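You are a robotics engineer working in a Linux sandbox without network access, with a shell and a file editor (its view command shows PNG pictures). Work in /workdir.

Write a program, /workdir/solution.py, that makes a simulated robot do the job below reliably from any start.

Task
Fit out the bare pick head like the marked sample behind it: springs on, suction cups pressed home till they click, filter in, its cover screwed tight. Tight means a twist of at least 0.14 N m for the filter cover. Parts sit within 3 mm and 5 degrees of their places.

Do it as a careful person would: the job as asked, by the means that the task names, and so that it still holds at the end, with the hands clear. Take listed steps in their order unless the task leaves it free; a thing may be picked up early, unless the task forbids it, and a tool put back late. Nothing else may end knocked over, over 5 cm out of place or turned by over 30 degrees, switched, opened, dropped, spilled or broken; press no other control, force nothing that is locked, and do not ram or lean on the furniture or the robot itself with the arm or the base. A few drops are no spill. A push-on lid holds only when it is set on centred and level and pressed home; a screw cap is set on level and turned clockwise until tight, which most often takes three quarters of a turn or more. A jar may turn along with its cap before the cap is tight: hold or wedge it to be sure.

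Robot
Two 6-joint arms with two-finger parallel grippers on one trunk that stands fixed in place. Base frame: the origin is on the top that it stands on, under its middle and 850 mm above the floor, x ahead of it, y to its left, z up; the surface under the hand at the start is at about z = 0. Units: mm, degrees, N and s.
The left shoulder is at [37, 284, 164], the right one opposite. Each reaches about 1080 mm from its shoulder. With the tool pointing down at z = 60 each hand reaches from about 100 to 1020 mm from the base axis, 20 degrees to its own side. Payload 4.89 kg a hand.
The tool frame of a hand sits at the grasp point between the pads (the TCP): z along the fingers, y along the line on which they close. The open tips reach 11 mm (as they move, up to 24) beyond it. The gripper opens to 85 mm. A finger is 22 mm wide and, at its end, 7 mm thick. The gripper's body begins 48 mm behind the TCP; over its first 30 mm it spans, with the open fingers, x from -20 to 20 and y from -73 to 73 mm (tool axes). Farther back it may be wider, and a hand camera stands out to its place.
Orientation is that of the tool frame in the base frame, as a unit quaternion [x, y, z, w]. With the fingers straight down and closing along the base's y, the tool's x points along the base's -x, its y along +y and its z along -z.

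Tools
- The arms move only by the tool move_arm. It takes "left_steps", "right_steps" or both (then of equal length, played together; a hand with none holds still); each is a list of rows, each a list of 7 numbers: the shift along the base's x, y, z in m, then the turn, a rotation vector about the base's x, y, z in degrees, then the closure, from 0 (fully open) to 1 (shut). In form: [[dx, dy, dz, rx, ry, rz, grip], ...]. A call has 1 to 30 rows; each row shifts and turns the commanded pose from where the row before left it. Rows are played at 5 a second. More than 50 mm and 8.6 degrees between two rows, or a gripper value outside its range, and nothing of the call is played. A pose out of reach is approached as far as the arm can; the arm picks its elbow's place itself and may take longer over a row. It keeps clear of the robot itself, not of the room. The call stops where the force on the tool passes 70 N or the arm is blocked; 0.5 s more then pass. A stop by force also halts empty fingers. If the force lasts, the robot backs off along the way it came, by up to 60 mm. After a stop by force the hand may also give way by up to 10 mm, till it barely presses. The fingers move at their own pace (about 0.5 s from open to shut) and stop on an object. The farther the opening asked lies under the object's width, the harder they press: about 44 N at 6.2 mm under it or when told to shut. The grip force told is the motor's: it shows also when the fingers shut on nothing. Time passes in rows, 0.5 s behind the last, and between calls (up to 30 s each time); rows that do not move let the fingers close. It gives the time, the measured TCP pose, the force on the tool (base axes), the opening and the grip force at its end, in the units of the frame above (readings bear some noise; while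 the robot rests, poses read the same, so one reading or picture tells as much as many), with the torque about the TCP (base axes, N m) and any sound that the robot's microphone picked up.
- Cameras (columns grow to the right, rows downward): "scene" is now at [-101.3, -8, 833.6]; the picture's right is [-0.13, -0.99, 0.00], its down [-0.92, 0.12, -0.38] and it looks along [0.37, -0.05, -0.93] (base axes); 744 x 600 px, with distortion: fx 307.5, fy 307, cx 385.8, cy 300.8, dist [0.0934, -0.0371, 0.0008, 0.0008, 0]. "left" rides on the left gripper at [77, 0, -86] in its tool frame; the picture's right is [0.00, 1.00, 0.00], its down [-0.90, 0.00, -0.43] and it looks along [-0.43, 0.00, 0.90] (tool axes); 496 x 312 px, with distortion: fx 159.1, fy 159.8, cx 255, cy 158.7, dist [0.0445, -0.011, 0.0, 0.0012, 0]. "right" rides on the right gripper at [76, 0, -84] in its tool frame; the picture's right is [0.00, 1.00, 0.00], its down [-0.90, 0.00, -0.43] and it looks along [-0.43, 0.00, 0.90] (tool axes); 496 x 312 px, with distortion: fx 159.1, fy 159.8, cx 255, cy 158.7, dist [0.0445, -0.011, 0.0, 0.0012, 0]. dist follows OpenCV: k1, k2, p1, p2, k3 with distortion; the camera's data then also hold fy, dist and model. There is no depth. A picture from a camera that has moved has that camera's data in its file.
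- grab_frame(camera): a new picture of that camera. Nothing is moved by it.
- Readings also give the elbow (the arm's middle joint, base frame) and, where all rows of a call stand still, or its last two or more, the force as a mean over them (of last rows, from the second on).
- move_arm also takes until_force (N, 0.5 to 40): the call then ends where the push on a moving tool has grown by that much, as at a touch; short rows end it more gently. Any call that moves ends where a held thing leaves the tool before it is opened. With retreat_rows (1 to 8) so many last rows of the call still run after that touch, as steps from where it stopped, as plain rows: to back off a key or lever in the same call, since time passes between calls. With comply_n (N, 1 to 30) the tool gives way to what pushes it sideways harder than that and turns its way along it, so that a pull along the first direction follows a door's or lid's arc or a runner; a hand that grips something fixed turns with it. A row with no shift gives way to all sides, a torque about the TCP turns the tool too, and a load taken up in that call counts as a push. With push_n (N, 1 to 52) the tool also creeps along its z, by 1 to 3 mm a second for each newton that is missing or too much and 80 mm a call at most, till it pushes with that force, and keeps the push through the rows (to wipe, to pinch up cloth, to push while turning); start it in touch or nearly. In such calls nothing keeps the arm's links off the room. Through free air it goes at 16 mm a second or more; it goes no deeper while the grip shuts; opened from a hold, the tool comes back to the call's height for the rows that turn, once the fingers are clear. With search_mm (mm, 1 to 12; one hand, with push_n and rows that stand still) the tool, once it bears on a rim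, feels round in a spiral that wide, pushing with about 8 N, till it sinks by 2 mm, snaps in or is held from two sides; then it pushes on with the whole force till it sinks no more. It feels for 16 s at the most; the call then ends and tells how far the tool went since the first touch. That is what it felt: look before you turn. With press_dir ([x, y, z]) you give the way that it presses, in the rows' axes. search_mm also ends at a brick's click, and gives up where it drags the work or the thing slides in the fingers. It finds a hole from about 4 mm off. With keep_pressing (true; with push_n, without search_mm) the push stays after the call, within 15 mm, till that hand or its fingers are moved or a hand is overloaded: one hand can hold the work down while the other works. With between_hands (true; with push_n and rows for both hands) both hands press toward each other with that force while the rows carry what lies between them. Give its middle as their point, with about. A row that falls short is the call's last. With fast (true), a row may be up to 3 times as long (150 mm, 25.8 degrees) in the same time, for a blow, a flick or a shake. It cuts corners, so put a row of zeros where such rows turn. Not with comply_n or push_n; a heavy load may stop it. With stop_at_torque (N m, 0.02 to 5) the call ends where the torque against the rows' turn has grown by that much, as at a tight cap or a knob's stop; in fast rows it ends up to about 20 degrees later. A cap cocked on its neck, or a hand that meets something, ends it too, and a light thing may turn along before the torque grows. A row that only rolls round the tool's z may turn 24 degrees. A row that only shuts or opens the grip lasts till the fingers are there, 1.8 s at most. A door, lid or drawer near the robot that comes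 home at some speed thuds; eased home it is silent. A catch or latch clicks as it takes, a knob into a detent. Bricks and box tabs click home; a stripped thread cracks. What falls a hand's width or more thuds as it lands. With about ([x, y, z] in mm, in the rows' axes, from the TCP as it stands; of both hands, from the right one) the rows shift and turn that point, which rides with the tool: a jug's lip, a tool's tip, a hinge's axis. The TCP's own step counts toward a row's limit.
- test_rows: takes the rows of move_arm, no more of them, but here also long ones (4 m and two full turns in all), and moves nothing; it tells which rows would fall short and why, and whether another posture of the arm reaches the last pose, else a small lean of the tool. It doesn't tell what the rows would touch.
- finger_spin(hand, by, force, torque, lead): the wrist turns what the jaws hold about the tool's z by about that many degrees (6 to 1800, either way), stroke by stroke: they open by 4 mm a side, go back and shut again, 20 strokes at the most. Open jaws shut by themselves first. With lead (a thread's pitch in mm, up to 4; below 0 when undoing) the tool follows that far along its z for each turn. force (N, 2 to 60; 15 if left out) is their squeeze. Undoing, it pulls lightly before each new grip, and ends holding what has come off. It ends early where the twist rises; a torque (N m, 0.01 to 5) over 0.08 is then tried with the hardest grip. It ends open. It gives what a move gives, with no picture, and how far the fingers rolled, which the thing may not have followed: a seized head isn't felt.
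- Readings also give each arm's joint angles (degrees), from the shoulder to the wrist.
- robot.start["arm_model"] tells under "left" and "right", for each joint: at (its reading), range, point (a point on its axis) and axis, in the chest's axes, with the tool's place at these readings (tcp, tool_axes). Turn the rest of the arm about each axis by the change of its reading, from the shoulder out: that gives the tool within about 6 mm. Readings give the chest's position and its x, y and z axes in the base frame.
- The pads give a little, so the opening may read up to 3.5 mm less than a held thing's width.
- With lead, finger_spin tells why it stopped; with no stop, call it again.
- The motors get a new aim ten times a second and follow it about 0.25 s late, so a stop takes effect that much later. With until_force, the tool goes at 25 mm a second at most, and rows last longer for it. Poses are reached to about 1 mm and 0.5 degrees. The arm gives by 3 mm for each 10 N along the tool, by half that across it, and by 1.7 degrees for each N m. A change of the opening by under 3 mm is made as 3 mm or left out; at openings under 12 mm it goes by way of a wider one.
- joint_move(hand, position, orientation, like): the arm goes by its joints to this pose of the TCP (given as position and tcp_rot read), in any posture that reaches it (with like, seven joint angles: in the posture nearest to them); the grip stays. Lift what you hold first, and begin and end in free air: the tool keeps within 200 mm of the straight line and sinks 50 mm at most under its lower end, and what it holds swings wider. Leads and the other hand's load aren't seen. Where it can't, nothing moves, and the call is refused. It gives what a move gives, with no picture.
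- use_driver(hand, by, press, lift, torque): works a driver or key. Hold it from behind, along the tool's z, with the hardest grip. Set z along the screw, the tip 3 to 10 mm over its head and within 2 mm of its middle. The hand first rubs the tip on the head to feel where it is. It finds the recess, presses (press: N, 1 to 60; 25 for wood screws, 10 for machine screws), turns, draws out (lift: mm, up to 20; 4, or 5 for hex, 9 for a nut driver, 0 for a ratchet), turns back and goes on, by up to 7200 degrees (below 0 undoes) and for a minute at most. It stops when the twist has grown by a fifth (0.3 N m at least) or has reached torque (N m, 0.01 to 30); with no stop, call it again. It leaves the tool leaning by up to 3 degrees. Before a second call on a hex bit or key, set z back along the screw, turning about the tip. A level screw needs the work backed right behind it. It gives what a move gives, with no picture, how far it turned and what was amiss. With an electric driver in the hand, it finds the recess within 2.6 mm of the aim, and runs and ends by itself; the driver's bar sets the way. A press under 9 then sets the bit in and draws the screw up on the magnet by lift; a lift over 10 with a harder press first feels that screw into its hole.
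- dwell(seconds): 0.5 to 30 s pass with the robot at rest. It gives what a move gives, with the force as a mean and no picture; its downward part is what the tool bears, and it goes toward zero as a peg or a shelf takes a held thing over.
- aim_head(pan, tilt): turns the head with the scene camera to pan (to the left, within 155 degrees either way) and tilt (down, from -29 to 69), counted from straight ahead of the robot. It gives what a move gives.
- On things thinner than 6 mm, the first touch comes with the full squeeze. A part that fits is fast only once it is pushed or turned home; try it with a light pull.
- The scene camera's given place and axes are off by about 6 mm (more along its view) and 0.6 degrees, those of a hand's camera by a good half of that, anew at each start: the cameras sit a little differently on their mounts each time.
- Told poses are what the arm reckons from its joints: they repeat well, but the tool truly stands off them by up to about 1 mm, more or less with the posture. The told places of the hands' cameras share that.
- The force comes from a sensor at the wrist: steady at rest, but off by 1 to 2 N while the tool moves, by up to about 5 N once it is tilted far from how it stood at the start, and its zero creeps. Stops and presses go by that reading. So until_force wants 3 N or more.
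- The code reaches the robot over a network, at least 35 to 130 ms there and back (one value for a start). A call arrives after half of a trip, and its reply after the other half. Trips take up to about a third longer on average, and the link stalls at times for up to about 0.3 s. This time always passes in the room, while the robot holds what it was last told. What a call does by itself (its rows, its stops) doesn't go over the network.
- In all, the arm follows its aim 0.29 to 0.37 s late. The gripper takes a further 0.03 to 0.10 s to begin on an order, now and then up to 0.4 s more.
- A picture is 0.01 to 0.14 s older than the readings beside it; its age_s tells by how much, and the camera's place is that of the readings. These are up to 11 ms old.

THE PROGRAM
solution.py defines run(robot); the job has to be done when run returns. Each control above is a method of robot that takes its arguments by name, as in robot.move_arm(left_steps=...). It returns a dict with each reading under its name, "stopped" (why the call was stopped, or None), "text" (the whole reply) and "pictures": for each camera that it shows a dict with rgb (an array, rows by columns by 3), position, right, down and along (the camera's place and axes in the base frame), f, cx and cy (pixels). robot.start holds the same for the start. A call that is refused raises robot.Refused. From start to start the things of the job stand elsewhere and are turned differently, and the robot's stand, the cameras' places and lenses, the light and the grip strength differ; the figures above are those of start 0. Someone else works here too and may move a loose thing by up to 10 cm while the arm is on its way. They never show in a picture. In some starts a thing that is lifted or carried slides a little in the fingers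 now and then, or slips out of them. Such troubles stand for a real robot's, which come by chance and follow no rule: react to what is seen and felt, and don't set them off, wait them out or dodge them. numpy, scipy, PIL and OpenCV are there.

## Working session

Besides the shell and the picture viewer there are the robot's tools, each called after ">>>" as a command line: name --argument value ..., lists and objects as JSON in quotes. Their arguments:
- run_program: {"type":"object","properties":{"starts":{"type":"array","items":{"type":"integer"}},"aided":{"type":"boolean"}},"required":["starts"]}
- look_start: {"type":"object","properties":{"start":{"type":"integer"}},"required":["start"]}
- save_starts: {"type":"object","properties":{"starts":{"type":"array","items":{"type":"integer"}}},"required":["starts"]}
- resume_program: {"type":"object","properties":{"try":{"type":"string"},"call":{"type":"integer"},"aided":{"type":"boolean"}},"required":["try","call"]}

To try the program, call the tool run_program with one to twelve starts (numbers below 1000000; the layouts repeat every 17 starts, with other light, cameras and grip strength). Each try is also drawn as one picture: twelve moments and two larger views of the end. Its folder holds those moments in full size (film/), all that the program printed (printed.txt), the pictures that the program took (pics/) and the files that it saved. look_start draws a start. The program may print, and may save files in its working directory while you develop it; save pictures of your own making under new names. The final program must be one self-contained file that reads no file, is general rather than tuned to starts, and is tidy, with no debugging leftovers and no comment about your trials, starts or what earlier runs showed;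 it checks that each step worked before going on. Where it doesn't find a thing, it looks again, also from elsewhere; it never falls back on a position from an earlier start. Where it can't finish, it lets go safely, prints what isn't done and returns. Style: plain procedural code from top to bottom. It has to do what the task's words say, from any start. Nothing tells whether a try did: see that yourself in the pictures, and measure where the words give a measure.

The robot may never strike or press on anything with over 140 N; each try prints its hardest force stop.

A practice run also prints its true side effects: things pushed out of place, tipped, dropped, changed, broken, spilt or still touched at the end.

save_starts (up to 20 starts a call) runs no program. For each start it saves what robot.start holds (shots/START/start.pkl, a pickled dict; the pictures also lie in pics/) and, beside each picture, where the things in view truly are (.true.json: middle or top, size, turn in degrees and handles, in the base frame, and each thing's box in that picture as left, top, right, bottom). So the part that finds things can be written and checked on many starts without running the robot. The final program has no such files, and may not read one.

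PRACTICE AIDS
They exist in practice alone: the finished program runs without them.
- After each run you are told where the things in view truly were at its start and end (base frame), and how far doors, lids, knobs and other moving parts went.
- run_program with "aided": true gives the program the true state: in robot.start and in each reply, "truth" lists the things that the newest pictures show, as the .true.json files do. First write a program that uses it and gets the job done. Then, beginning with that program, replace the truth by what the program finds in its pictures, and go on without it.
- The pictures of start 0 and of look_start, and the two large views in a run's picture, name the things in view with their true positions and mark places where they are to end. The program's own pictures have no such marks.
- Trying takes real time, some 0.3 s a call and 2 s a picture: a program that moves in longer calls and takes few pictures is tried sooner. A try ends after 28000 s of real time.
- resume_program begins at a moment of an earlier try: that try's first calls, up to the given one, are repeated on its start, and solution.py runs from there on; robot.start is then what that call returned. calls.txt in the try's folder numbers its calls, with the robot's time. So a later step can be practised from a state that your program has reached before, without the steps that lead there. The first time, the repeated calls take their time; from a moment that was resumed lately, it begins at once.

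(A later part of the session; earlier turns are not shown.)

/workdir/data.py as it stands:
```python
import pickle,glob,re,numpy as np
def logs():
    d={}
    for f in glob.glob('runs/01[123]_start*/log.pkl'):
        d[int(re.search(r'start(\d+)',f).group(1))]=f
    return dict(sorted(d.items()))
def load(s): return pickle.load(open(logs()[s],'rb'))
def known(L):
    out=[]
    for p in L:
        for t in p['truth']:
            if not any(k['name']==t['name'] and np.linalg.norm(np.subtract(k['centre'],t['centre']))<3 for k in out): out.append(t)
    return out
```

```bash
cd /workdir && cat src/g_job.py
```

```text
# ---------------------------------------------------------------- getting to know the bench

def work_with(job, hand):
    park(job, other(hand))
    job.active = hand


def locate_head(job):
    """Look along the bench until the bare head is seen, and lay the map out round it."""
    for x, y in itertools.product((230.0, 330.0), (80.0, 280.0, -120.0, 480.0, -320.0)):
        hand = "left" if y > 0.0 else "right"
        work_with(job, hand)
        axes = tool_axes(-20.0 * SIDE[hand])
        if travel(job, hand, (np.array([x, y, 330.0]) - axes @ CAMERA, axes), FULL_OPENING):
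            job.head = find_head(look(job, hand))
            if job.head is not None:
                job.grid = level_grid(job.head[:2] - [400.0, 640.0], job.head[:2] + [360.0, 640.0], CELL, BOARD_TOP)
                job.tall = np.zeros(job.grid.shape[:2])
                return
    raise Mishap("the bare pick head is nowhere to be seen")


def calibrate(job, hand):
    """Find how the hand's camera really sits, from pictures of the block taken with the hand turned many ways."""
    work_with(job, hand)
    shots, turns = [], []
    for turn, along, height in ((-125, 0, 84), (-80, -25, 84), (-40, 30, 84), (0, -55, 84), (0, 0, 132),
                                (0, 55, 84), (40, -30, 84), (80, 25, 84), (125, 0, 84)):
        goal = on_head(job.head, along, 0.0, height), tool_axes(wrap(2.0 * job.head[3] - 180.0) / 2.0 + turn)
        if body_gap(job, hand, *goal, FULL_OPENING) > 0.0 and travel(job, hand, goal, FULL_OPENING, 110.0):
            shots.append(look(job, hand))
            turns.append(turn)
    if len(shots) >= 4 and np.ptp(turns) >= 75:
        head, mount, share = fit_head(shots, job.head, [10, 10, 0, 5, 0.5, 0.5], [4, 4, 6, 0.5, 0.5, 0.5],
                                      (12, 6, 3, 1.5, 1.5))
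        if share > 0.7:
            job.mounts[hand], job.blocks[hand], job.head = mount, head, head


def survey(job, wider=False):
    """Picture the bench round the head from above and map it."""
    rows = [(40.0, 286.0, 480.0), (200.0, 286.0, 480.0), (350.0, 286.0, 480.0), (440.0, 330.0, 160.0)] if wider else [
        (110.0, 286.0, 400.0), (290.0, 286.0, 400.0), (440.0, 330.0, 240.0)]
    views = [np.array([x, job.head[1] + y, height]) for x, height, half in rows for y in np.arange(-half, half + 1.0, 160.0)]
    shots = []
    for hand in sorted(job.blocks, key=lambda each: each != job.active):
        work_with(job, hand)
        for view in sorted(views, key=lambda each: SIDE[hand] * each[1]):
            if (view[1] > 0.0) == (hand == "left") or len(job.blocks) == 1:
                shots.append(look_down_on(job, hand, view, [(view[2], 0.0), (view[2], 25.0)], FULL_OPENING, 0.0))
    shots = [shot for shot in shots if shot is not None]
    if not shots:
        raise Mishap("the bench cannot be surveyed")
    map_bench(job, shots)


def forget(job, spot):
    job.spots = [each for each in job.spots if each is not spot]


def inspect(job, hand, spot):
    """Look at a spot from straight above and note what is there; tells whether the hand could get that view."""
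    stances = [(190.0, 0.0), (165.0, 25.0), (200.0, 25.0), (165.0, 42.0), (215.0, 0.0), (240.0, 25.0)]
    for _ in range(3):
        shot = look_down_on(job, hand, spot.place, stances, 30.0)
        if shot is None:
            return False
        nearby = spots_near(job, shot, spot.place)
        job.spots += [each for each in nearby if all(distance(each.place, old.place) > 14.0 for old in job.spots)]
        spot.part = find_standing(job, shot, spot.place)
        if spot.part is None:
            same = min(nearby, key=lambda each: distance(each.place, spot.place), default=None)
            if same is None or distance(same.place, spot.place) > 14.0:
                forget(job, spot)
                break
            spot.place, spot.cells, spot.blue = same.place, same.cells, same.blue
            spot.part = find_standing(job, shot, spot.place) or find_lying(job, shot, spot)
        spot.kind = spot.part.kind if spot.part else "other"
        if spot.part:
            spot.place, spot.cells = spot.part.middle * [1, 1, 0], job.grid[covered_by(spot.part, job.grid)]
        if distance(spot.place, shot.origin) < 3.0:
            break
    return True


def likeliest_spot(job, name, passed):
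    """The spot most likely to hold a part of this kind, or None."""
    def doubt(spot):
        area = max(len(spot.cells) * CELL ** 2, 120.0)
        usual = {"spring": 210.0, "cup": 430.0, "filter": 330.0, "cover": 900.0}[name]
        return (abs(np.log(area / usual)) + 2.0 * (spot.blue != (name == "cup")) - 3.0 * (spot.kind == name)
                + (0.7 if name == "spring" else -0.7) * (not on_board(job, spot.place, 4.0)))
    return min((spot for spot in job.spots if spot.kind in (None, name) and not any(spot is each for each in passed)),
               key=doubt, default=None)


# ---------------------------------------------------------------- handling the parts

def check_grip(job, hand):
    kind = KINDS[job.held.kind]
    if not kind.shut + 1.2 < job.reading[hand + "_grip_width"] < kind.width + 3.0:
        name = job.held.kind
        let_go(job, hand)
        raise Mishap(f"the {name} is not in the fingers")


def let_go(job, hand):
    opening = KINDS[job.held.kind].wide
    set_fingers(job, hand, opening)
    job.held = None
    shift(job, hand, 12.0 * UP, opening, 4.0)
    shift(job, hand, 48.0 * UP, opening)


def pick(job, hand, spot, options):
    """Take the part at the spot by the first of the grasps that the arm can reach; tells whether there was one."""
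    part, kind = spot.part, KINDS[spot.kind]
    for _, (place, axes), held in options[:12]:
        lowest = (hand_points(kind.wide) @ axes[2]).min()
        hover = place * [1, 1, 0] + max(place[2] + 45.0, 55.0 - lowest) * UP
        if travel(job, hand, (hover, axes), kind.wide, then=[(place, axes)]):
            break
    else:
        return False
    forget(job, spot)
    if not still_there(job, look(job, hand), part):
        raise Mishap(f"the {part.kind} is no longer where it was")
    settle(job, hand, hover, kind.wide, 0.6)
    shift(job, hand, place - hover, kind.wide, 3.0, until_force=5.0)
    if pose(job, hand)[0][2] > place[2] + 3.0:
        shift(job, hand, hover - pose(job, hand)[0], kind.wide, 10.0)
        raise Mishap(f"the fingers met something on the way to the {part.kind}")
    set_fingers(job, hand, kind.shut)
    job.held = SimpleNamespace(**{**vars(in_hand(part, *pose(job, hand))), "lean": held.lean})
    check_grip(job, hand)
    shift(job, hand, 14.0 * UP, kind.shut, 5.0)
    shift(job, hand, hover - pose(job, hand)[0], kind.shut)
    check_grip(job, hand)
    return True


def carry(job, hand, options, rise):
    """Bring the held part over the first of the poses that the arm can reach, and give that pose's place."""
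    for _, (place, axes) in options[:12]:
        if travel(job, hand, (place + rise * UP, axes), KINDS[job.held.kind].shut, then=[(place, axes)]):
            check_grip(job, hand)
            return place
    raise Mishap(f"the {job.held.kind} cannot be brought to its place")


def put_down(job, hand):
    """Put the held part at a free place on the bench."""
    held, kind = job.held, KINDS[job.held.kind]
    check_grip(job, hand)
    place = carry(job, hand, settings_on_bench(job, hand, held), 14.0)
    shift(job, hand, place - 7.0 * UP - pose(job, hand)[0], kind.shut, 1.5, until_force=3.5)
    check_grip(job, hand)
    middle = (pose(job, hand)[0] + pose(job, hand)[1] @ held.middle) * [1, 1, 0]
    let_go(job, hand)
    cells = job.grid[distance(job.grid, middle) < kind.length / 2]
    job.spots.append(new_spot(middle, cells, held.kind == "cup", held.kind))


def fetch(job, name, station):
    """Find a part of this kind and take it so that it can go on its station, turning or moving it first if need be."""
    passed, moves = [], 0
    while moves < 6:
        spot = likeliest_spot(job, name, passed)
        if spot is None:
            raise Mishap(f"no {name} is to be seen within reach")
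        passed.append(spot)
        for hand in sorted(job.blocks, key=lambda each: distance(spot.place, job.bases[each])):
            work_with(job, hand)
            if not inspect(job, hand, spot):
                continue
            if spot.part is None or spot.part.kind != name:
                break
            if pick(job, hand, spot, grasps_to_fit(job, hand, spot, station)):
                return
            if pick(job, hand, spot, grasps_to_move(job, hand, spot)):
                put_down(job, hand)
                moves += 1
                break
    raise Mishap(f"the {name} cannot be stood upright")


# ---------------------------------------------------------------- fitting the parts

def sight_head(job, hand):
    """The block as this hand sees it from where it is."""
    head, _, share = fit_head([look(job, hand)], job.blocks[hand], [1.5, 1.5, 0, 0.5, 0, 0], np.zeros(6), (3, 1.5, 1.5))
    return head if share > 0.5 else job.blocks[hand]


def press(job, hand, opening, force, **options):
    """Press straight down; tells whether something clicked."""
    play(job, hand, [[0.0] * 6 + [closure(opening)]] * 10, push_n=force, press_dir=[0.0, 0.0, -1.0], **options)
    return job.clicked


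def mount(job, hand, station):
    """Lower the held part over its pin, feeling round for it where the part comes down on the pin's end."""
    held, kind = job.held, KINDS[job.held.kind]
    seat = seat_of(job.head, held.kind, station)
    carry(job, hand, settings(job, hand, held, seat, 0.0, room_heights(job, None, station)), kind.meets - kind.home + 10.0)
    axes = pose(job, hand)[1]
    home = seat_of(sight_head(job, hand), held.kind, station) - axes @ held.middle
    yaw, above = yaw_and_tilt(axes)[0], kind.meets - kind.home + 8.0
    hops = [(0, 0), (3.5, 0), (-3.5, 0)] if held.kind == "cup" else [
        (0, 0), (2, 0), (-2, 0), (1, 1.7), (-1, -1.7), (-1, 1.7), (1, -1.7), (4, 0), (-4, 0)]
    for ahead, aside in hops:
        settle(job, hand, home + ahead * heading(yaw) + aside * heading(yaw + 90.0) + above * UP, kind.shut)
        shift(job, hand, -(above + 6.0) * UP, kind.shut, 1.5, until_force=4.0)
        check_grip(job, hand)
        height = pose(job, hand)[0][2] - home[2]
        if held.kind == "cup":
            is_home = job.clicked or press(job, hand, kind.shut, 15.0, search_mm=4.0) or press(job, hand, kind.shut, 19.0)
        else:
            is_home = height < (kind.meets - kind.home) / 2
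        if is_home:
            let_go(job, hand)
            return
        above = max(height + 4.0, kind.meets - kind.home + 3.0)
        shift(job, hand, (home[2] + above - pose(job, hand)[0][2]) * UP, kind.shut, 4.0)
    raise Mishap(f"the {held.kind} does not go on")


def is_on(job, hand, name, station):
    """Whether a part of this kind is seen on the station, where the bare head shows red or brass."""
    kind = KINDS[name]
    top = seat_of(job.blocks[hand], name, station) + (-10.0 if name == "cover" else kind.length / 2) * UP
    shot = look_down_on(job, hand, top, [(215.0, 0.0), (200.0, 25.0), (250.0, 25.0), (200.0, 42.0)], 30.0)
    if shot is None:
        raise Mishap("the head cannot be seen from above")
    blue = np.percentile(ring_values(shot, blueness(shot.rgb), top, [kind.width / 2 - 1.3]), 35)
    job.dev = blue
    return blue > (0.3 if name == "cup" else -0.9)


def reach_over(job, hand, middle, opening, station, turns=(0.0,)):
    """Bring the upright hand's finger tips 12 mm over a station's part, free to go down to a place and turn there."""
    points, room, options = hand_points(opening), room_heights(job, None, station), []
    place = middle + tip_reach(opening) * UP
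    for yaw in np.arange(0.0, 360.0, 15.0):
        poses = [(place, tool_axes(yaw + turn)) for turn in turns]
        options.append((max(pose_cost(job, hand, *each, opening, room, points) for each in poses), poses))
    for _, poses in cheapest_first(options)[:12]:
        if travel(job, hand, (place + 32.0 * UP, poses[0][1]), opening, 125.0, then=poses):
            return place
    raise Mishap("the hand cannot get at the head")


def touch_top(job, hand, name, station):
    """Feel for the top of a part on the head with shut fingers; tells how far it stands over its home."""
    top = seat_of(job.blocks[hand], name, station) + KINDS[name].length / 2 * UP
    place = reach_over(job, hand, top, 0.0, station)
    settle(job, hand, place + 16.0 * UP, 0.0, 0.6)
    shift(job, hand, -22.0 * UP, 0.0, 1.0, until_force=3.5)
    return pose(job, hand)[0][2] - place[2]


def press_cup(job, hand, station):
    """Press a cup that sits loose on its spindle home with the finger tips."""
    touch_top(job, hand, "cup", station)
    clicked = press(job, hand, 0.0, 20.0) or press(job, hand, 0.0, 30.0)
    shift(job, hand, 50.0 * UP, 0.0)
    if not clicked:
        raise Mishap("the cup does not click")


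def screw_cover(job, hand):
    """Spin the cover down its thread and tighten it; a cover that does not get home is taken off again."""
    kind = KINDS["cover"]
    grip = seat_of(job.blocks[hand], "cover", BOSS) + (kind.length / 2 - 18.0) * UP
    place = reach_over(job, hand, grip, kind.wide, BOSS, (0.0, -25.0, -50.0, -65.0))
    place += (seat_of(sight_head(job, hand), "cover", BOSS) - grip) * [1, 1, 0]
    settle(job, hand, place + 25.0 * UP, kind.wide)
    shift(job, hand, -25.0 * UP, kind.wide, 3.0, until_force=5.0)
    for _ in range(3):
        note(job, job.robot.finger_spin(hand=hand, by=600.0, force=20.0, torque=0.2, lead=THREAD_PITCH))
        if "twist" in (job.reading["stopped"] or ""):
            break
    set_fingers(job, hand, 0.0)
    idle = twist = job.reading[hand + "_moment"][2]
    for _ in range(16):
        play(job, hand, [[0.0] * 5 + [-1.5, 1.0]])
        twist = job.reading[hand + "_moment"][2] - idle
        if twist > TIGHT:
            break
    job.held = SimpleNamespace(kind="cover", middle=(tip_reach(kind.width) + 1.0) * UP, lean=0.0)
    let_go(job, hand)
    proud = touch_top(job, hand, "cover", BOSS) + COVER_TRAVEL
    shift(job, hand, 30.0 * UP, 0.0)
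    job.dev = twist, proud
    if twist > TIGHT and proud < 2.4:
        return
    place = reach_over(job, hand, grip, kind.wide, BOSS, (0.0, 25.0, 50.0))
    shift(job, hand, place - pose(job, hand)[0], kind.wide, 3.0, until_force=5.0)
    for _ in range(2):
        note(job, job.robot.finger_spin(hand=hand, by=-750.0, force=20.0, lead=-THREAD_PITCH))
        if job.reading[hand + "_grip_width"] < kind.width + 1.5:
            break
    set_fingers(job, hand, kind.shut)
    job.held = SimpleNamespace(kind="cover", middle=(tip_reach(kind.width) + 1.0) * UP, lean=0.0)
    shift(job, hand, 40.0 * UP, kind.shut, 3.0)
    raise Mishap("the cover does not screw down tight")


def fit(job, name, station):
    """Fit one part. After a mishap: put down what is held, look at the head and the bench again, and start over."""
    job.clicked = False
    for attempt in range(8):
        try:
            if job.held:
                put_down(job, job.active)
            if attempt == 0 or not is_on(job, job.active, name, station):
                if attempt > 0:
                    survey(job, wider=attempt % 2 == 0)
                job.clicked = False
                fetch(job, name, station)
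                mount(job, job.active, station)
                if not is_on(job, job.active, name, station):
                    raise Mishap(f"the {name} is not on the head")
            if name == "cup" and not job.clicked:
                press_cup(job, job.active, station)
            if name == "cover":
                screw_cover(job, job.active)
            return
        except Mishap as mishap:
            print(f"{mishap}; trying again")
    raise Mishap(f"the {name} could not be fitted")


def clear_away(job):
    """Let go of whatever is held, on the bench if that can be reached, and take both hands clear."""
    with contextlib.suppress(Mishap):
        if job.held:
            put_down(job, job.active)
    if job.held:
        shift(job, job.active, -pose(job, job.active)[0][2] * UP, KINDS[job.held.kind].shut, 3.0, until_force=3.5)
        let_go(job, job.active)
    for hand in (job.active, other(job.active)):
        with contextlib.suppress(Mishap):
            park(job, hand)


def run(robot):
    job = SimpleNamespace(robot=robot, reading=robot.start, active="left", held=None, clicked=False, board=None,
                          spots=[], blocks={}, mounts={hand: np.zeros(6) for hand in HANDS},
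                          bases={hand: np.add(robot.start["arm_model"][hand]["point"][0], robot.start["chest position"])
                                 for hand in HANDS})
    to_do = [(name, station) for name in ("spring", "cup") for station in SPINDLES] + [("filter", BOSS), ("cover", BOSS)]
    try:
        locate_head(job)
        for hand in (job.active, other(job.active)):
            calibrate(job, hand)
        survey(job)
        while to_do:
            fit(job, *to_do[0])
            to_do.pop(0)
    except (Mishap, robot.Refused) as reason:
        print(f"Stopped: {reason}. Not fitted: {', '.join(name for name, _ in to_do)}.")
    clear_away(job)
```

>>> run_program --starts '[24,33,28,29]' --aided true

```text
start 24: the program ran to its end; ended at 1230 s after 916 calls; force stops 0; side effects: none; picture: runs/020_start24/film.png
truly, at the start (base frame, mm): spindle spring middle [252.0, 354.0, 15.0], turned 110.0 degrees; spindle spring middle [295.0, 236.0, 23.0], turned -74.0 degrees; spindle spring middle [316.0, 151.0, 7.0], turned 16.0 degrees; filter cartridge middle [183.0, 227.0, 13.0], turned 169.0 degrees; suction cup middle [159.0, -126.0, 10.0], turned -59.0 degrees; suction cup middle [259.0, -260.0, 10.0], turned 42.0 degrees; filter cover middle [332.0, -207.0, 19.0], turned -99.0 degrees; main switch middle [528.0, -295.0, 66.0], turned to 90.0 degrees (shut 0.0, open 90.0); start button middle [462.0, -295.0, 62.0], slid to -0.0 (shut 0.0, open 4.0); copper contact middle [500.0, 388.0, 5.0], turned -95.0 degrees; copper contact middle [500.0, 354.0, 5.0], turned 81.0 degrees; copper contact middle [500.0, 421.0, 5.0], turned 81.0 degrees; blue parts tray middle [470.0, 405.0, 14.0], turned -90.0 degrees; copper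 contact middle [470.0, 389.0, 5.0], turned -81.0 degrees; copper contact middle [470.0, 354.0, 5.0], turned 97.0 degrees; tarnished contact middle [465.0, -125.0, 5.0], turned 80.0 degrees
truly, at the end (base frame, mm): spindle spring middle [276.0, 26.0, 43.0], turned 20.0 degrees; spindle spring middle [275.0, 78.0, 43.0], turned -119.0 degrees; spindle spring middle [332.0, 104.0, 7.0], turned 16.0 degrees; filter cartridge middle [183.0, 227.0, 13.0], turned 169.0 degrees; suction cup middle [159.0, -126.0, 10.0], turned -59.0 degrees; suction cup middle [259.0, -260.0, 10.0], turned 42.0 degrees; suction cup middle [89.0, -263.0, 10.0], turned -85.0 degrees; filter cover middle [332.0, -207.0, 19.0], turned -99.0 degrees; emergency stop middle [460.0, -560.0, 78.0], slid to 0.0 (shut 0.0, open 8.0); parts scale tare button middle [394.0, -995.0, 19.0], slid to -0.0 (shut 0.0, open 2.0)
truly, parts that move: main switch turns from 0 (shut) to 90 (open) degrees: 90 at the start, 90 to 90 on the way, 90 at the end; start button slides from 0 (shut) to 4 (open) mm: -0 at the start, -0 to -0 on the way, -0 at the end; emergency stop slides from 0 (shut) to 8 (open) mm: 0 at the start, 0 to 0 on the way, 0 at the end; stop button slides from 0 (shut) to 4 (open) mm: -0 at the start, -0 to -0 on the way, -0 at the end; speed dial turns from -60 (shut) to 60 (open) degrees: 0 at the start, 0 to 0 on the way, 0 at the end; direction switch turns from -45 (shut) to 45 (open) degrees: 45 at the start, 45 to 45 on the way, 45 at the end; zero button slides from 0 (shut) to 4 (open) mm: -0 at the start, -0 to -0 on the way, -0 at the end; hood lamp switch turns from 0 (shut) to 90 (open) degrees: 90 at the start, 90 to 90 on the way, 90 at the end
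the spring is no longer where it was; trying again
no spring is to be seen within reach; trying again
no spring is to be seen within reach; trying again
no spring is to be seen within reach; trying again
no spring is to be seen within reach; trying again
no spring is to be seen within reach; trying again
no spring is to be seen within reach; trying again
no spring is to be seen within reach; trying again
Stopped: the spring could not be fitted. Not fitted: spring, cup, cup, cup, filter, cover.

start 33: the program ran to its end; ended at 716 s after 456 calls; force stops 0; side effects: none; picture: runs/020_start33/film.png
truly, at the start (base frame, mm): spindle spring middle [306.0, 283.0, 15.0], turned 60.0 degrees; spindle spring middle [189.0, 198.0, 23.0], turned 106.0 degrees; spindle spring middle [208.0, 145.0, 7.0], turned 173.0 degrees; suction cup middle [162.0, -79.0, 10.0], turned -67.0 degrees; suction cup middle [253.0, -189.0, 10.0], turned -104.0 degrees; suction cup middle [211.0, -335.0, 10.0], turned -92.0 degrees; filter cover middle [287.0, -243.0, 19.0], turned -109.0 degrees; main switch middle [478.0, -295.0, 66.0], turned to 90.0 degrees (shut 0.0, open 90.0); start button middle [412.0, -295.0, 62.0], slid to -0.0 (shut 0.0, open 4.0); speed dial middle [478.0, -375.0, 66.0], turned to 0.0 degrees (shut -60.0, open 60.0); stop button middle [412.0, -375.0, 62.0], slid to -0.0 (shut 0.0, open 4.0); copper contact middle [450.0, 354.0, 5.0], turned 81.0 degrees; copper contact middle [420.0, 354.0, 5.0], turned 97.0 degrees; copper contact middle [450.0, 388.0, 5.0], turned -95.0 degrees; tarnished contact middle [415.0, -125.0, 5.0], turned 80.0 degrees; copper contact middle [390.0, 356.0, 5.0], turned 81.0 degrees
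truly, at the end (base frame, mm): spindle spring middle [225.0, 26.0, 43.0], turned 45.0 degrees; spindle spring middle [225.0, 78.0, 43.0], turned 77.0 degrees; spindle spring middle [224.0, -26.0, 43.0], turned 37.0 degrees; filter cartridge middle [224.0, -78.0, 48.0], turned -117.0 degrees; suction cup middle [225.0, 26.0, 68.0], turned -15.0 degrees; suction cup middle [225.0, 78.0, 68.0], turned -15.0 degrees; suction cup middle [225.0, -26.0, 68.0], turned -32.0 degrees; filter cover middle [225.0, -78.0, 47.0], turned -40.0 degrees; emergency stop middle [410.0, -560.0, 78.0], slid to 0.0 (shut 0.0, open 8.0); parts scale tare button middle [344.0, -995.0, 19.0], slid to -0.0 (shut 0.0, open 2.0); parts scale middle [430.0, -940.0, 9.0], turned -90.0 degrees; hood lamp switch middle [478.0, -560.0, 66.0], turned to 90.0 degrees (shut 0.0, open 90.0)
truly, parts that move: main switch turns from 0 (shut) to 90 (open) degrees: 90 at the start, 90 to 90 on the way, 90 at the end; start button slides from 0 (shut) to 4 (open) mm: -0 at the start, -0 to -0 on the way, -0 at the end; speed dial turns from -60 (shut) to 60 (open) degrees: 0 at the start, 0 to 0 on the way, 0 at the end; stop button slides from 0 (shut) to 4 (open) mm: -0 at the start, -0 to -0 on the way, -0 at the end; emergency stop slides from 0 (shut) to 8 (open) mm: 0 at the start, 0 to 0 on the way, 0 at the end; hood lamp switch turns from 0 (shut) to 90 (open) degrees: 90 at the start, 90 to 90 on the way, 90 at the end; direction switch turns from -45 (shut) to 45 (open) degrees: 45 at the start, 45 to 45 on the way, 45 at the end; zero button slides from 0 (shut) to 4 (open) mm: -0 at the start, -0 to -0 on the way, -0 at the end
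no cover is to be seen within reach; trying again

start 28: the program ran to its end; ended at 638 s after 387 calls; force stops 0; side effects: none; picture: runs/020_start28/film.png
truly, at the start (base frame, mm): spindle spring middle [239.0, 421.0, 7.0], turned 28.0 degrees; spindle spring middle [271.0, 335.0, 23.0], turned -60.0 degrees; spindle spring middle [294.0, 296.0, 23.0], turned -60.0 degrees; filter cartridge middle [83.0, 265.0, 13.0], turned 22.0 degrees; suction cup middle [197.0, 33.0, 10.0], turned -53.0 degrees; suction cup middle [334.0, -179.0, 10.0], turned -81.0 degrees; suction cup middle [93.0, -142.0, 10.0], turned 44.0 degrees; filter cover middle [292.0, -114.0, 19.0], turned -112.0 degrees; tarnished contact middle [465.0, 9.0, 5.0], turned -95.0 degrees; tarnished contact middle [465.0, -25.0, 5.0], turned 80.0 degrees; copper contact middle [675.0, 31.0, 7.0], turned -91.0 degrees; yellow rework tray middle [450.0, -40.0, 14.0], turned -90.0 degrees; main switch middle [528.0, -195.0, 66.0], turned to 90.0 degrees (shut 0.0, open 90.0); tarnished contact middle [430.0, -57.0, 5.0], turned -90.0 degrees; start button middle [462.0, -195.0, 62.0], slid to -0.0 (shut 0.0, open 4.0); tarnished contact middle [438.0, -89.0, 5.0], turned 86.0 degrees
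truly, at the end (base frame, mm): spindle spring middle [274.0, 73.0, 43.0], turned -168.0 degrees; filter cartridge middle [275.0, 22.0, 48.0], turned 22.0 degrees; suction cup middle [275.0, 74.0, 68.0], turned -81.0 degrees; suction cup middle [275.0, 126.0, 68.0], turned -39.0 degrees; suction cup middle [275.0, 178.0, 68.0], turned -46.0 degrees; filter cover middle [275.0, 22.0, 47.0], turned -97.0 degrees; parts scale tare button middle [394.0, -895.0, 19.0], slid to -0.0 (shut 0.0, open 2.0); steel parts dish middle [260.0, -1040.0, 21.0], turned -90.0 degrees; parts scale middle [480.0, -840.0, 9.0], turned -90.0 degrees
truly, parts that move: main switch turns from 0 (shut) to 90 (open) degrees: 90 at the start, 90 to 90 on the way, 90 at the end; start button slides from 0 (shut) to 4 (open) mm: -0 at the start, -0 to -0 on the way, -0 at the end; parts scale tare button slides from 0 (shut) to 2 (open) mm: -0 at the start, -0 to -0 on the way, -0 at the end; stop button slides from 0 (shut) to 4 (open) mm: -0 at the start, -0 to -0 on the way, -0 at the end; speed dial turns from -60 (shut) to 60 (open) degrees: 0 at the start, 0 to 0 on the way, 0 at the end; direction switch turns from -45 (shut) to 45 (open) degrees: 45 at the start, 45 to 45 on the way, 45 at the end; zero button slides from 0 (shut) to 4 (open) mm: -0 at the start, -0 to -0 on the way, -0 at the end; emergency stop slides from 0 (shut) to 8 (open) mm: 0 at the start, 0 to 0 on the way, 0 at the end

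start 29: the program ran to its end; ended at 53 s after 48 calls; force stops 0; side effects: none; picture: runs/020_start29/film.png
truly, at the start (base frame, mm): spindle spring middle [277.0, 654.0, 15.0], turned -159.0 degrees; spindle spring middle [269.0, 541.0, 23.0], turned -82.0 degrees; spindle spring middle [338.0, 392.0, 15.0], turned 104.0 degrees; filter cartridge middle [123.0, 685.0, 13.0], turned -32.0 degrees; suction cup middle [355.0, 229.0, 10.0], turned -175.0 degrees; suction cup middle [364.0, 120.0, 10.0], turned -115.0 degrees; suction cup middle [110.0, 4.0, 10.0], turned 95.0 degrees; filter cover middle [362.0, 45.0, 19.0], turned -145.0 degrees; start button middle [462.0, 5.0, 62.0], slid to -0.0 (shut 0.0, open 4.0); main switch middle [528.0, 5.0, 66.0], turned to 90.0 degrees (shut 0.0, open 90.0); stop button middle [462.0, -75.0, 62.0], slid to -0.0 (shut 0.0, open 4.0); speed dial middle [528.0, -75.0, 66.0], turned to 0.0 degrees (shut -60.0, open 60.0); zero button middle [462.0, -155.0, 62.0], slid to -0.0 (shut 0.0, open 4.0); direction switch middle [528.0, -155.0, 66.0], turned to 45.0 degrees (shut -45.0, open 45.0); tarnished contact middle [438.0, 111.0, 5.0], turned 86.0 degrees; tarnished contact middle [430.0, 143.0, 5.0], turned -90.0 degrees
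truly, at the end (base frame, mm): spindle spring middle [277.0, 654.0, 15.0], turned -159.0 degrees; spindle spring middle [269.0, 541.0, 23.0], turned -82.0 degrees; spindle spring middle [338.0, 392.0, 15.0], turned 104.0 degrees; filter cartridge middle [123.0, 685.0, 13.0], turned -32.0 degrees; suction cup middle [355.0, 229.0, 10.0], turned -175.0 degrees; suction cup middle [364.0, 120.0, 10.0], turned -115.0 degrees; suction cup middle [110.0, 4.0, 10.0], turned 95.0 degrees; filter cover middle [362.0, 45.0, 19.0], turned -145.0 degrees; bare pick head middle [275.0, 300.0, 37.0], turned -90.0 degrees; tarnished contact middle [465.0, 209.0, 5.0], turned -95.0 degrees; tarnished contact middle [430.0, 143.0, 5.0], turned -90.0 degrees; yellow rework tray middle [450.0, 160.0, 14.0], turned -90.0 degrees; tarnished contact middle [465.0, 175.0, 5.0], turned 80.0 degrees; tarnished contact middle [438.0, 111.0, 5.0], turned 86.0 degrees; peg board middle [269.0, 541.0, 9.0], turned -82.0 degrees; start button middle [462.0, 5.0, 62.0], slid to -0.0 (shut 0.0, open 4.0)
truly, parts that move: start button slides from 0 (shut) to 4 (open) mm: -0 at the start, -0 to -0 on the way, -0 at the end; main switch turns from 0 (shut) to 90 (open) degrees: 90 at the start, 90 to 90 on the way, 90 at the end; stop button slides from 0 (shut) to 4 (open) mm: -0 at the start, -0 to -0 on the way, -0 at the end; speed dial turns from -60 (shut) to 60 (open) degrees: 0 at the start, 0 to 0 on the way, 0 at the end; zero button slides from 0 (shut) to 4 (open) mm: -0 at the start, -0 to -0 on the way, -0 at the end; direction switch turns from -45 (shut) to 45 (open) degrees: 45 at the start, 45 to 45 on the way, 45 at the end; parts scale tare button slides from 0 (shut) to 2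 (open) mm: -0 at the start, -0 to -0 on the way, -0 at the end; hood lamp switch turns from 0 (shut) to 90 (open) degrees: 90 at the start, 90 to 90 on the way, 90 at the end
Stopped: the right hand cannot be taken out of the way. Not fitted: spring, spring, spring, cup, cup, cup, filter, cover.
```

```bash
cd /workdir && python brief.py 020 v | cut -c1-330; cat runs/020_start29/notes.txt; cat runs/020_start29/calls.txt | tail -8 | cut -c1-300
```

```text
== runs/020_start24
   #59-103 t101 survey  -> None board ([295.2 235.3   8. ] 106.0) spots [(89, -264, 500), (158, -126, 408), (183, 227, 388), (252, 354, 180), (259, -259, 428), (295, 235, 180), (316, 149, 328), (331, -206, 904), (415, -188, 1752), (482, -75, 780), (628, 243, 64),
   106 l spring (295,236) up 1 tilt -0 w 13.9 | [70, 67] | on True -0.10999999940395355
   #132-135 t152 inspect left -> True None at [307.6 192.1]
   #135-138 t154 inspect left -> True None at [282.8 278.6]
   141 l spring (253,354) up 1 tilt 12 w 13.9 | [70, 67] | on True -0.15000000596046448
   # 173 pick RAISED Mishap('the spring is no longer where it was')
    | on False -1.6699999570846558
   #176-220 t247 survey  -> None board ([295.2 235.3   8. ] 106.0) spots [(88, -264, 484), (158, -126, 416), (183, 227, 388), (259, -259, 408), (332, -206, 936), (331, 105, 344), (414, -188, 1668), (485, -90, 1760), (627, 243, 68), (307, 192, 0), (295, 235, 0), (
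   #222-225 t266 inspect left -> True None at [307.6 192.1]
   #225-228 t268 inspect left -> True None at [295.2 235.3]
   #228-231 t270 inspect left -> True None at [282.8 278.6]
   #242-245 t304 inspect left -> True None at [627.2 243.3]
   #253-256 t323 inspect right -> True None at [ 413.4 -188. ]
   # 271 fetch RAISED Mishap('no spring is to be seen within reach')
    | on False -1.600000023841858
   #274-342 t406 survey  -> None board ([295.2 235.3   8. ] 106.0) spots [(90, -263, 460), (159, -125, 408), (182, 227, 344), (259, -259, 400), (331, -206, 828), (331, 104, 344), (416, -189, 1780), (485, -91, 1880), (620, 236, 796), (307, 192, 0), (295, 235, 0), 
   #342-345 t423 inspect left -> True None at [307.6 192.1]
   #345-348 t425 inspect left -> True None at [295.2 235.3]
   #348-351 t427 inspect left -> True None at [282.8 278.6]
   #365-368 t464 inspect left -> True None at [620.4 236.9]
   #373-379 t482 inspect right -> True None at [ 418.  -192.1]
   # 394 fetch RAISED Mishap('no spring is to be seen within reach')
    | on False -1.6100000143051147
   #397-441 t548 survey  -> None board ([295.2 237.3   8. ] 106.0) spots [(88, -263, 476), (158, -126, 420), (183, 227, 396), (259, -259, 428), (332, -206, 932), (331, 103, 352), (414, -188, 1784), (486, -91, 1808), (307, 194, 0), (295, 237, 0), (282, 280, 0)]
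   #441-444 t562 inspect left -> True None at [307.6 194.1]
   #444-447 t564 inspect left -> True None at [295.2 237.3]
   #447-450 t566 inspect left -> True None at [282.8 280.6]
   #469-472 t614 inspect right -> True None at [ 414.4 -189.5]
   # 487 fetch RAISED Mishap('no spring is to be seen within reach')
    | on False -1.6200000047683716
   #490-558 t699 survey  -> None board ([295.2 235.3   8. ] 106.0) spots [(89, -263, 464), (158, -125, 428), (182, 227, 356), (258, -259, 408), (331, -206, 844), (331, 103, 364), (416, -189, 1800), (485, -90, 1800), (619, 234, 700), (307, 192, 0), (295, 235, 0), 
   #558-561 t714 inspect left -> True None at [307.6 192.1]
   #561-564 t716 inspect left -> True None at [295.2 235.3]
   #564-567 t718 inspect left -> True None at [282.8 278.6]
   #581-584 t755 inspect left -> True None at [619.9 234.8]
   #589-592 t771 inspect right -> True None at [ 414.2 -189.2]
   # 607 fetch RAISED Mishap('no spring is to be seen within reach')
    | on False -1.6200000047683716
   #610-654 t836 survey  -> None board ([295.2 235.3   8. ] 106.0) spots [(88, -264, 480), (158, -125, 436), (183, 227, 384), (259, -259, 420), (332, -205, 920), (331, 103, 360), (413, -187, 1740), (486, -89, 1776), (307, 192, 0), (295, 235, 0), (282, 278, 0)]
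   #654-657 t850 inspect left -> True None at [307.6 192.1]
   #657-660 t852 inspect left -> True None at [295.2 235.3]
   #660-663 t854 inspect left -> True None at [282.8 278.6]
   #682-685 t903 inspect right -> True None at [ 413.9 -187.8]
   # 700 fetch RAISED Mishap('no spring is to be seen within reach')
    | on False -1.6299999952316284
   #703-771 t986 survey  -> None board ([295.2 235.3   8. ] 106.0) spots [(89, -263, 456), (158, -125, 416), (182, 227, 348), (259, -259, 400), (331, -206, 836), (331, 104, 368), (415, -188, 1928), (434, 442, 1432), (485, -92, 1928), (620, 235, 772), (307, 192, 0
   #771-774 t1001 inspect left -> True None at [307.6 192.1]
   #774-777 t1003 inspect left -> True None at [295.2 235.3]
   #777-780 t1006 inspect left -> True None at [282.8 278.6]
   #794-797 t1042 inspect left -> True None at [620.  235.6]
   #804-807 t1064 inspect left -> True None at [437.6 443.1]
   #809-812 t1075 inspect right -> True None at [ 415.7 -188.2]
   # 827 fetch RAISED Mishap('no spring is to be seen within reach')
    | on False -1.6100000143051147
   #830-874 t1140 survey  -> None board ([295.2 235.3   8. ] 106.0) spots [(88, -263, 464), (158, -126, 416), (184, 227, 388), (259, -259, 416), (331, -205, 944), (331, 104, 344), (412, -186, 1680), (307, 192, 0), (295, 235, 0), (282, 278, 0)]
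   #874-877 t1153 inspect left -> True None at [307.6 192.1]
   #877-880 t1156 inspect left -> True None at [295.2 235.3]
   #880-883 t1158 inspect left -> True None at [282.8 278.6]
   #902-905 t1207 inspect right -> True None at [ 412.9 -188.8]
   # 914 fetch RAISED Mishap('no spring is to be seen within reach')
== runs/020_start28
   #59-115 t114 survey  -> None board ([270.8 334.8   8. ] 120.0) spots [(81, 266, 556), (92, -142, 428), (196, 33, 392), (238, 419, 372), (271, 333, 140), (290, -112, 944), (294, 296, 160), (332, -179, 400), (413, -87, 1732), (484, 8, 1792), (627, 346, 104), (24
   118 l spring (293,296) up 1 tilt -0 w 13.6 | [70, 67] | on True -0.25999999046325684
   146 l spring (270,335) up 1 tilt 12 w 13.6 | [70, 67] | on True -0.20000000298023224
   #173-176 t213 inspect left -> True None at [248.3 373.8]
   #176-179 t217 inspect left -> True None at [627.5 346. ]
   182 l spring (237,420) up 0 tilt -30 w 14.0 | [56, 54] | on True -0.18000000715255737
   215 r cup (93,-143) up 1 tilt 0 w 12.9 | [98, 88] | on True 0.5799999833106995
   244 r cup (333,-179) up 1 tilt -0 w 12.9 | [90, 89] | on True 0.6100000143051147
   277 l cup (197,33) up 1 tilt -0 w 12.9 | [89, 87] | on True 0.5699999928474426
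   300 l filter (82,265) up 1 tilt 32 w 17.2 | [66] | on True -0.14000000059604645
   330 r cover (291,-115) up 1 tilt -0 w 32.4 | ERR [-2.0, -0.4, 0.0] tilt 1 | [76] | on True -0.7200000286102295
   #355-384 t630 screw_cover right -> None dev [0.4, 0.6]
== runs/020_start29
   # 45 survey RAISED Mishap('the right hand cannot be taken out of the way')
== runs/020_start33
   #55-99 t91 survey  -> None board ([192.9 235.5   8. ] 90.0) spots [(49, 267, 376), (161, -78, 440), (190, 197, 252), (207, -331, 544), (205, 142, 556), (202, -537, 88), (251, -188, 424), (286, -242, 956), (305, 284, 252), (363, -188, 1768), (433, -92, 1896), (
   102 l spring (189,199) up 1 tilt 0 w 13.7 | [70, 67] | on True -0.12999999523162842
   #122-125 t134 inspect left -> True None at [192.9 235.5]
   #125-128 t136 inspect left -> True None at [192.9 280.5]
   131 l spring (306,284) up 1 tilt -0 w 13.7 | [70, 67] | on True -0.09000000357627869
   #159-162 t184 inspect right -> True None at [ 202.9 -537.5]
   173 l spring (208,147) up 0 tilt -0 w 14.0 | put down
   192 l spring (122,25) up 0 tilt -30 w 14.0 | [56, 53] | on True -0.12999999523162842
   219 r cup (252,-189) up 1 tilt -0 w 13.7 | [97, 86] | on True 0.6299999952316284
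   241 r cup (161,-79) up 1 tilt -0 w 13.7 | ERR [-0.7, 0.4, 2.2] tilt 0 | [100, 90] | on True 0.6000000238418579
   266 r cup (210,-334) up 1 tilt 22 w 13.7 | [95, 85] | on True 0.6200000047683716
   305 r filter (50,266) up 1 tilt -22 w 18.0 | [68] | on True -0.05000000074505806
   #327-330 t453 inspect right -> True None at [ 286.2 -242.8]
   #342-349 t486 inspect left -> True None at [ 363.3 -189.5]
   # 364 fetch RAISED Mishap('no cover is to be seen within reach')
    | on False -1.7599999904632568
   #367-411 t566 survey  -> None board ([192.9 235.5   8. ] 90.0) spots [(202, -537, 104), (281, -332, 1084), (363, -188, 1772), (434, -93, 1904), (192, 190, 0), (192, 235, 0), (192, 280, 0)]
   414 r cover (282,-333) up 1 tilt 12 w 32.8 | [76] | on True -0.6100000143051147
   #436-454 t710 screw_cover right -> None dev [0.56, 0.4]
 #5-32 t35 calibrate left -> None [-0.4 -0.3  3.9 -0.1 -0.3  0.1] [274.4 299.8  28.   89.9 199.9  44. ]
 #32-42 t53 calibrate right -> None [0. 0. 0. 0. 0. 0.] [274.4 299.8  28.   89.9 199.9  44. ]
  # 45 survey RAISED Mishap('the right hand cannot be taken out of the way')
41 52.8 s move_arm
42 52.9 s grab_frame
43 53.0 s test_rows
44 53.1 s test_rows
45 53.2 s test_rows
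46 53.3 s test_rows
47 53.3 s test_rows
48 53.4 s test_rows
```

```bash
cd /workdir && sed -n 1,200p runs/020_start24/notes.txt | grep -n -A22 "#138\|#16[0-9]-" | cut -c1-220 | head -60; cat show.py; grep -n -A10 "def park" src_v1/b_motion.py
```

```text
12:  #138-141 t156 inspect left -> True <spring [253.1 353.8  15. ] [0. 0. 1.]> at [253.1 353.8]
13-  #141-149 t170 pick left <spring <spring [253.1 353.8  15. ] [0. 0. 1.]>> -> True <spring [-1.5  0.  23.7] -12.0> w 13.9 F 19 yaw 15 tilt 12
14-  #149-151 t176 carry left 50.0 -> [276.3  22.7  66.5] yaw -75 tilt 12
15-     # 152 true in hand spr [-0.3  1.  24.2] tilt 0 model [-1.5  0.  23.7]
16- #149-164 t195 mount left 26.0 -> None stops [70, 67]
17: #164-167 t197 is_on left spring 26.0 -> True dev -0.15000000596046448
18:  #167-170 t199 inspect left -> True <spring [316.3 150.4   6.8] [-0.3  1.   0. ]> at [316.3 150.4]
19-  #170-170 t199 pick left <spring <spring [316.3 150.4   6.8] [-0.3  1.   0. ]>> -> False 
20-   # 173 pick RAISED Mishap('the spring is no longer where it was')
21- #173-176 t206 is_on left spring -26.0 -> False dev -1.6699999570846558
22- #176-220 t247 survey  -> None board ([295.2 235.3   8. ] 106.0) spots [(88, -264, 484), (158, -126, 416), (183, 227, 388), (259, -259, 408), (332, -206, 936), (331, 105, 344), (414, -188, 1668), (485, -90, 1760), (62
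23-  #222-225 t266 inspect left -> True None at [307.6 192.1]
24-  #225-228 t268 inspect left -> True None at [295.2 235.3]
25-  #228-231 t270 inspect left -> True None at [282.8 278.6]
26-  #231-234 t273 inspect left -> True <spring [331.3 103.    6.8] [-0.3  1.   0. ]> at [331.3 103. ]
27-  #234-234 t273 pick left <spring <spring [331.3 103.    6.8] [-0.3  1.   0. ]>> -> False 
28-  #234-234 t273 pick left <spring <spring [331.3 103.    6.8] [-0.3  1.   0. ]>> -> False 
29-  #236-239 t288 inspect right -> True <spring [332.2 103.4   6.8] [-0.3  1.   0. ]> at [332.2 103.4]
30-  #239-239 t288 pick right <spring <spring [332.2 103.4   6.8] [-0.3  1.   0. ]>> -> False 
31-  #239-239 t288 pick right <spring <spring [332.2 103.4   6.8] [-0.3  1.   0. ]>> -> False 
32-  #242-245 t304 inspect left -> True None at [627.2 243.3]
33-  #245-248 t309 inspect left -> True <filter [182.9 227.   13. ] [0. 0. 1.]> at [182.9 227. ]
34-  #250-253 t319 inspect right -> True <cover [ 332.4 -207.1   19. ] [0. 0. 1.]> at [ 332.4 -207.1]
35-  #253-256 t323 inspect right -> True None at [ 413.4 -188. ]
36-  #256-262 t332 inspect right -> True <cover [488.8 -81.9  16.5] [ 0. -1.  0.]> at [488.8 -81.9]
37-  #262-265 t336 inspect right -> True <cup [ 259.6 -259.2   10.5] [0. 0. 1.]> at [ 259.6 -259.2]
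38-  #265-268 t339 inspect right -> True <cup [ 159.3 -125.6   10.5] [0. 0. 1.]> at [ 159.3 -125.6]
39-  #268-271 t345 inspect right -> True <cup [  89.3 -262.9   10.5] [0. 0. 1.]> at [  89.3 -262.9]
40-  # 271 fetch RAISED Mishap('no spring is to be seen within reach')
# show.py run n1 n2 ... : crops round the fingertips, enlarged
import sys,pickle,numpy as np,cv2
L,J=pickle.load(open('runs/%s/log.pkl'%sys.argv[1],'rb'))
x0,y0,x1,y1,k,cols=map(int,sys.argv[2].split(','))
ns=list(map(int,sys.argv[3:]))
ims=[]
for p in L:
    if p['n'] in ns or not ns:
        im=cv2.resize(p['rgb'][y0:y1,x0:x1,::-1],None,fx=k,fy=k,interpolation=cv2.INTER_CUBIC).copy()
        cv2.putText(im,str(p['n']),(4,16),0,0.6,(0,255,0),2); ims.append(im)
while len(ims)%cols: ims.append(ims[0]*0)
cv2.imwrite('view/a.png',np.vstack([np.hstack(ims[i:i+cols]) for i in range(0,len(ims),cols)]))
193:def park(job, hand):
194-    """Take a hand up and out to its own side, clear of the other arm and of the head camera's view."""
195-    goal = job.bases[hand] * [1, 1, 0] + 380.0 * heading(70.0 * SIDE[hand]) + 330.0 * UP
196-    if np.linalg.norm(pose(job, hand)[0] - goal) < 10.0:
197-        return
198-    for height in (330.0, TRAVEL_HEIGHT, 230.0):
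199-        if travel(job, hand, (goal, tool_axes(70.0 * SIDE[hand])), FULL_OPENING, height):
200-            return
201-    raise Trouble(f"the {hand} hand cannot be taken out of the way")
```

```bash
cd /workdir && python show.py 020_start24 0,0,496,312,1,3 170 173 234 239 256 259 262 && cat lib.py | head -40; cat exp_base.py
```

```text
import glob,time,sys,pickle
from data import *
for _f in sorted(glob.glob('/workdir/src/[a-g]_*.py')):
    exec(compile(open(_f).read(),_f,'exec'))
np.set_printoptions(suppress=True,precision=2,linewidth=220)

def restore(robot, run_name):
    J = pickle.load(open('/workdir/runs/%s/log.pkl' % run_name, 'rb'))[1]
    job = SimpleNamespace(**J); job.robot = robot; job.reading = robot.start; JOB[0] = job
    job.grid = level_grid(job.head[:2] - [400.0, 640.0], job.head[:2] + [360.0, 640.0], CELL, BOARD_TOP)
    return job
def truth(job, hand, near=45):
    r = job.robot.grab_frame(camera=hand); p, A = pose(job, hand); out = []
    for t in r['truth']:
        if (t['name'] in SHORT and np.linalg.norm(np.array(t['centre']) - p - 20 * A[:, 2]) < near): out.append((SHORT[t['name']], t['centre'], t['tilt'], (np.array(t['centre']) - p) @ A))
    return out
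def state(job, hand):
    r = job.reading
    return 'p %s F %s M %s w %.1f g %.0f' % (r[hand + '_position'], r[hand + '_contact_force'], r[hand + '_moment'], r[hand + '_grip_width'], r[hand + '_finger_force'])
```

View /workdir/view/a.png

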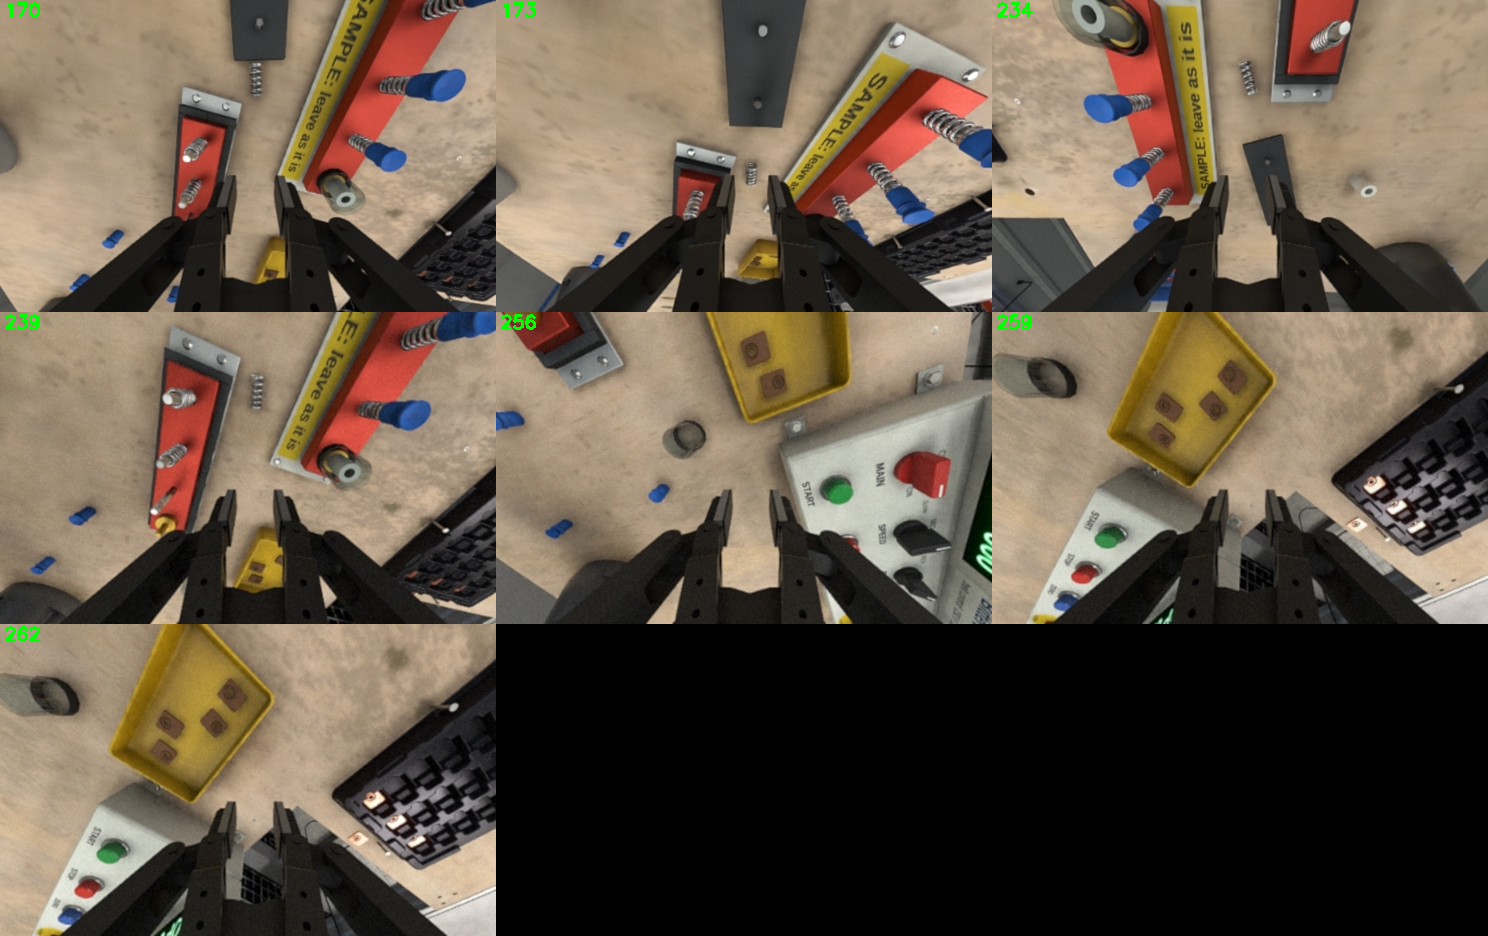

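```bash
cd /workdir && cat t_b.py; python t_b.py 020_start24; cat data.py | head -50
```

```text
from lib import *
ims=[]
for d in sys.argv[1:]:
    L,J=pickle.load(open('runs/'+d+'/log.pkl','rb'))
    job=SimpleNamespace(**J); job.grid=level_grid(job.head[:2] - [400.0, 640.0], job.head[:2] + [360.0, 640.0], CELL, BOARD_TOP)
    sv=[p for p in L if p['tag'].endswith('survey')][:12]
    shots=[mounted(as_shot(p,p['hand']),job.mounts[p['hand']]) for p in sv]
    t=time.time(); map_bench(job,shots); print(time.time()-t)
    h=room_heights(job)[0]
    im=cv2.applyColorMap(np.uint8(np.clip(h*2.7,0,255)),cv2.COLORMAP_JET)[::-1,::-1]
    rgb=np.zeros(job.grid.shape); best=np.full(job.grid.shape[:2],1e9)
    for sh in shots:
        px=project(sh,job.grid); dd=np.where(in_view(sh,px),distance(job.grid,sh.origin),1e9); m=dd<best; best[m]=dd[m]; rgb[m]=sample(sh.rgb,px)[m]
    ims.append(np.hstack([im,np.uint8(np.clip(rgb,0,1)*255)[::-1,::-1,::-1]]))
cv2.imwrite('view/a.png',np.vstack(ims))
8.430927753448486
import pickle,glob,re,numpy as np
def logs():
    d={}
    for f in glob.glob('runs/01[123]_start*/log.pkl'):
        d[int(re.search(r'start(\d+)',f).group(1))]=f
    return dict(sorted(d.items()))
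def load(s): return pickle.load(open(logs()[s],'rb'))
def known(L):
    out=[]
    for p in L:
        for t in p['truth']:
            if not any(k['name']==t['name'] and np.linalg.norm(np.subtract(k['centre'],t['centre']))<3 for k in out): out.append(t)
    return out
```

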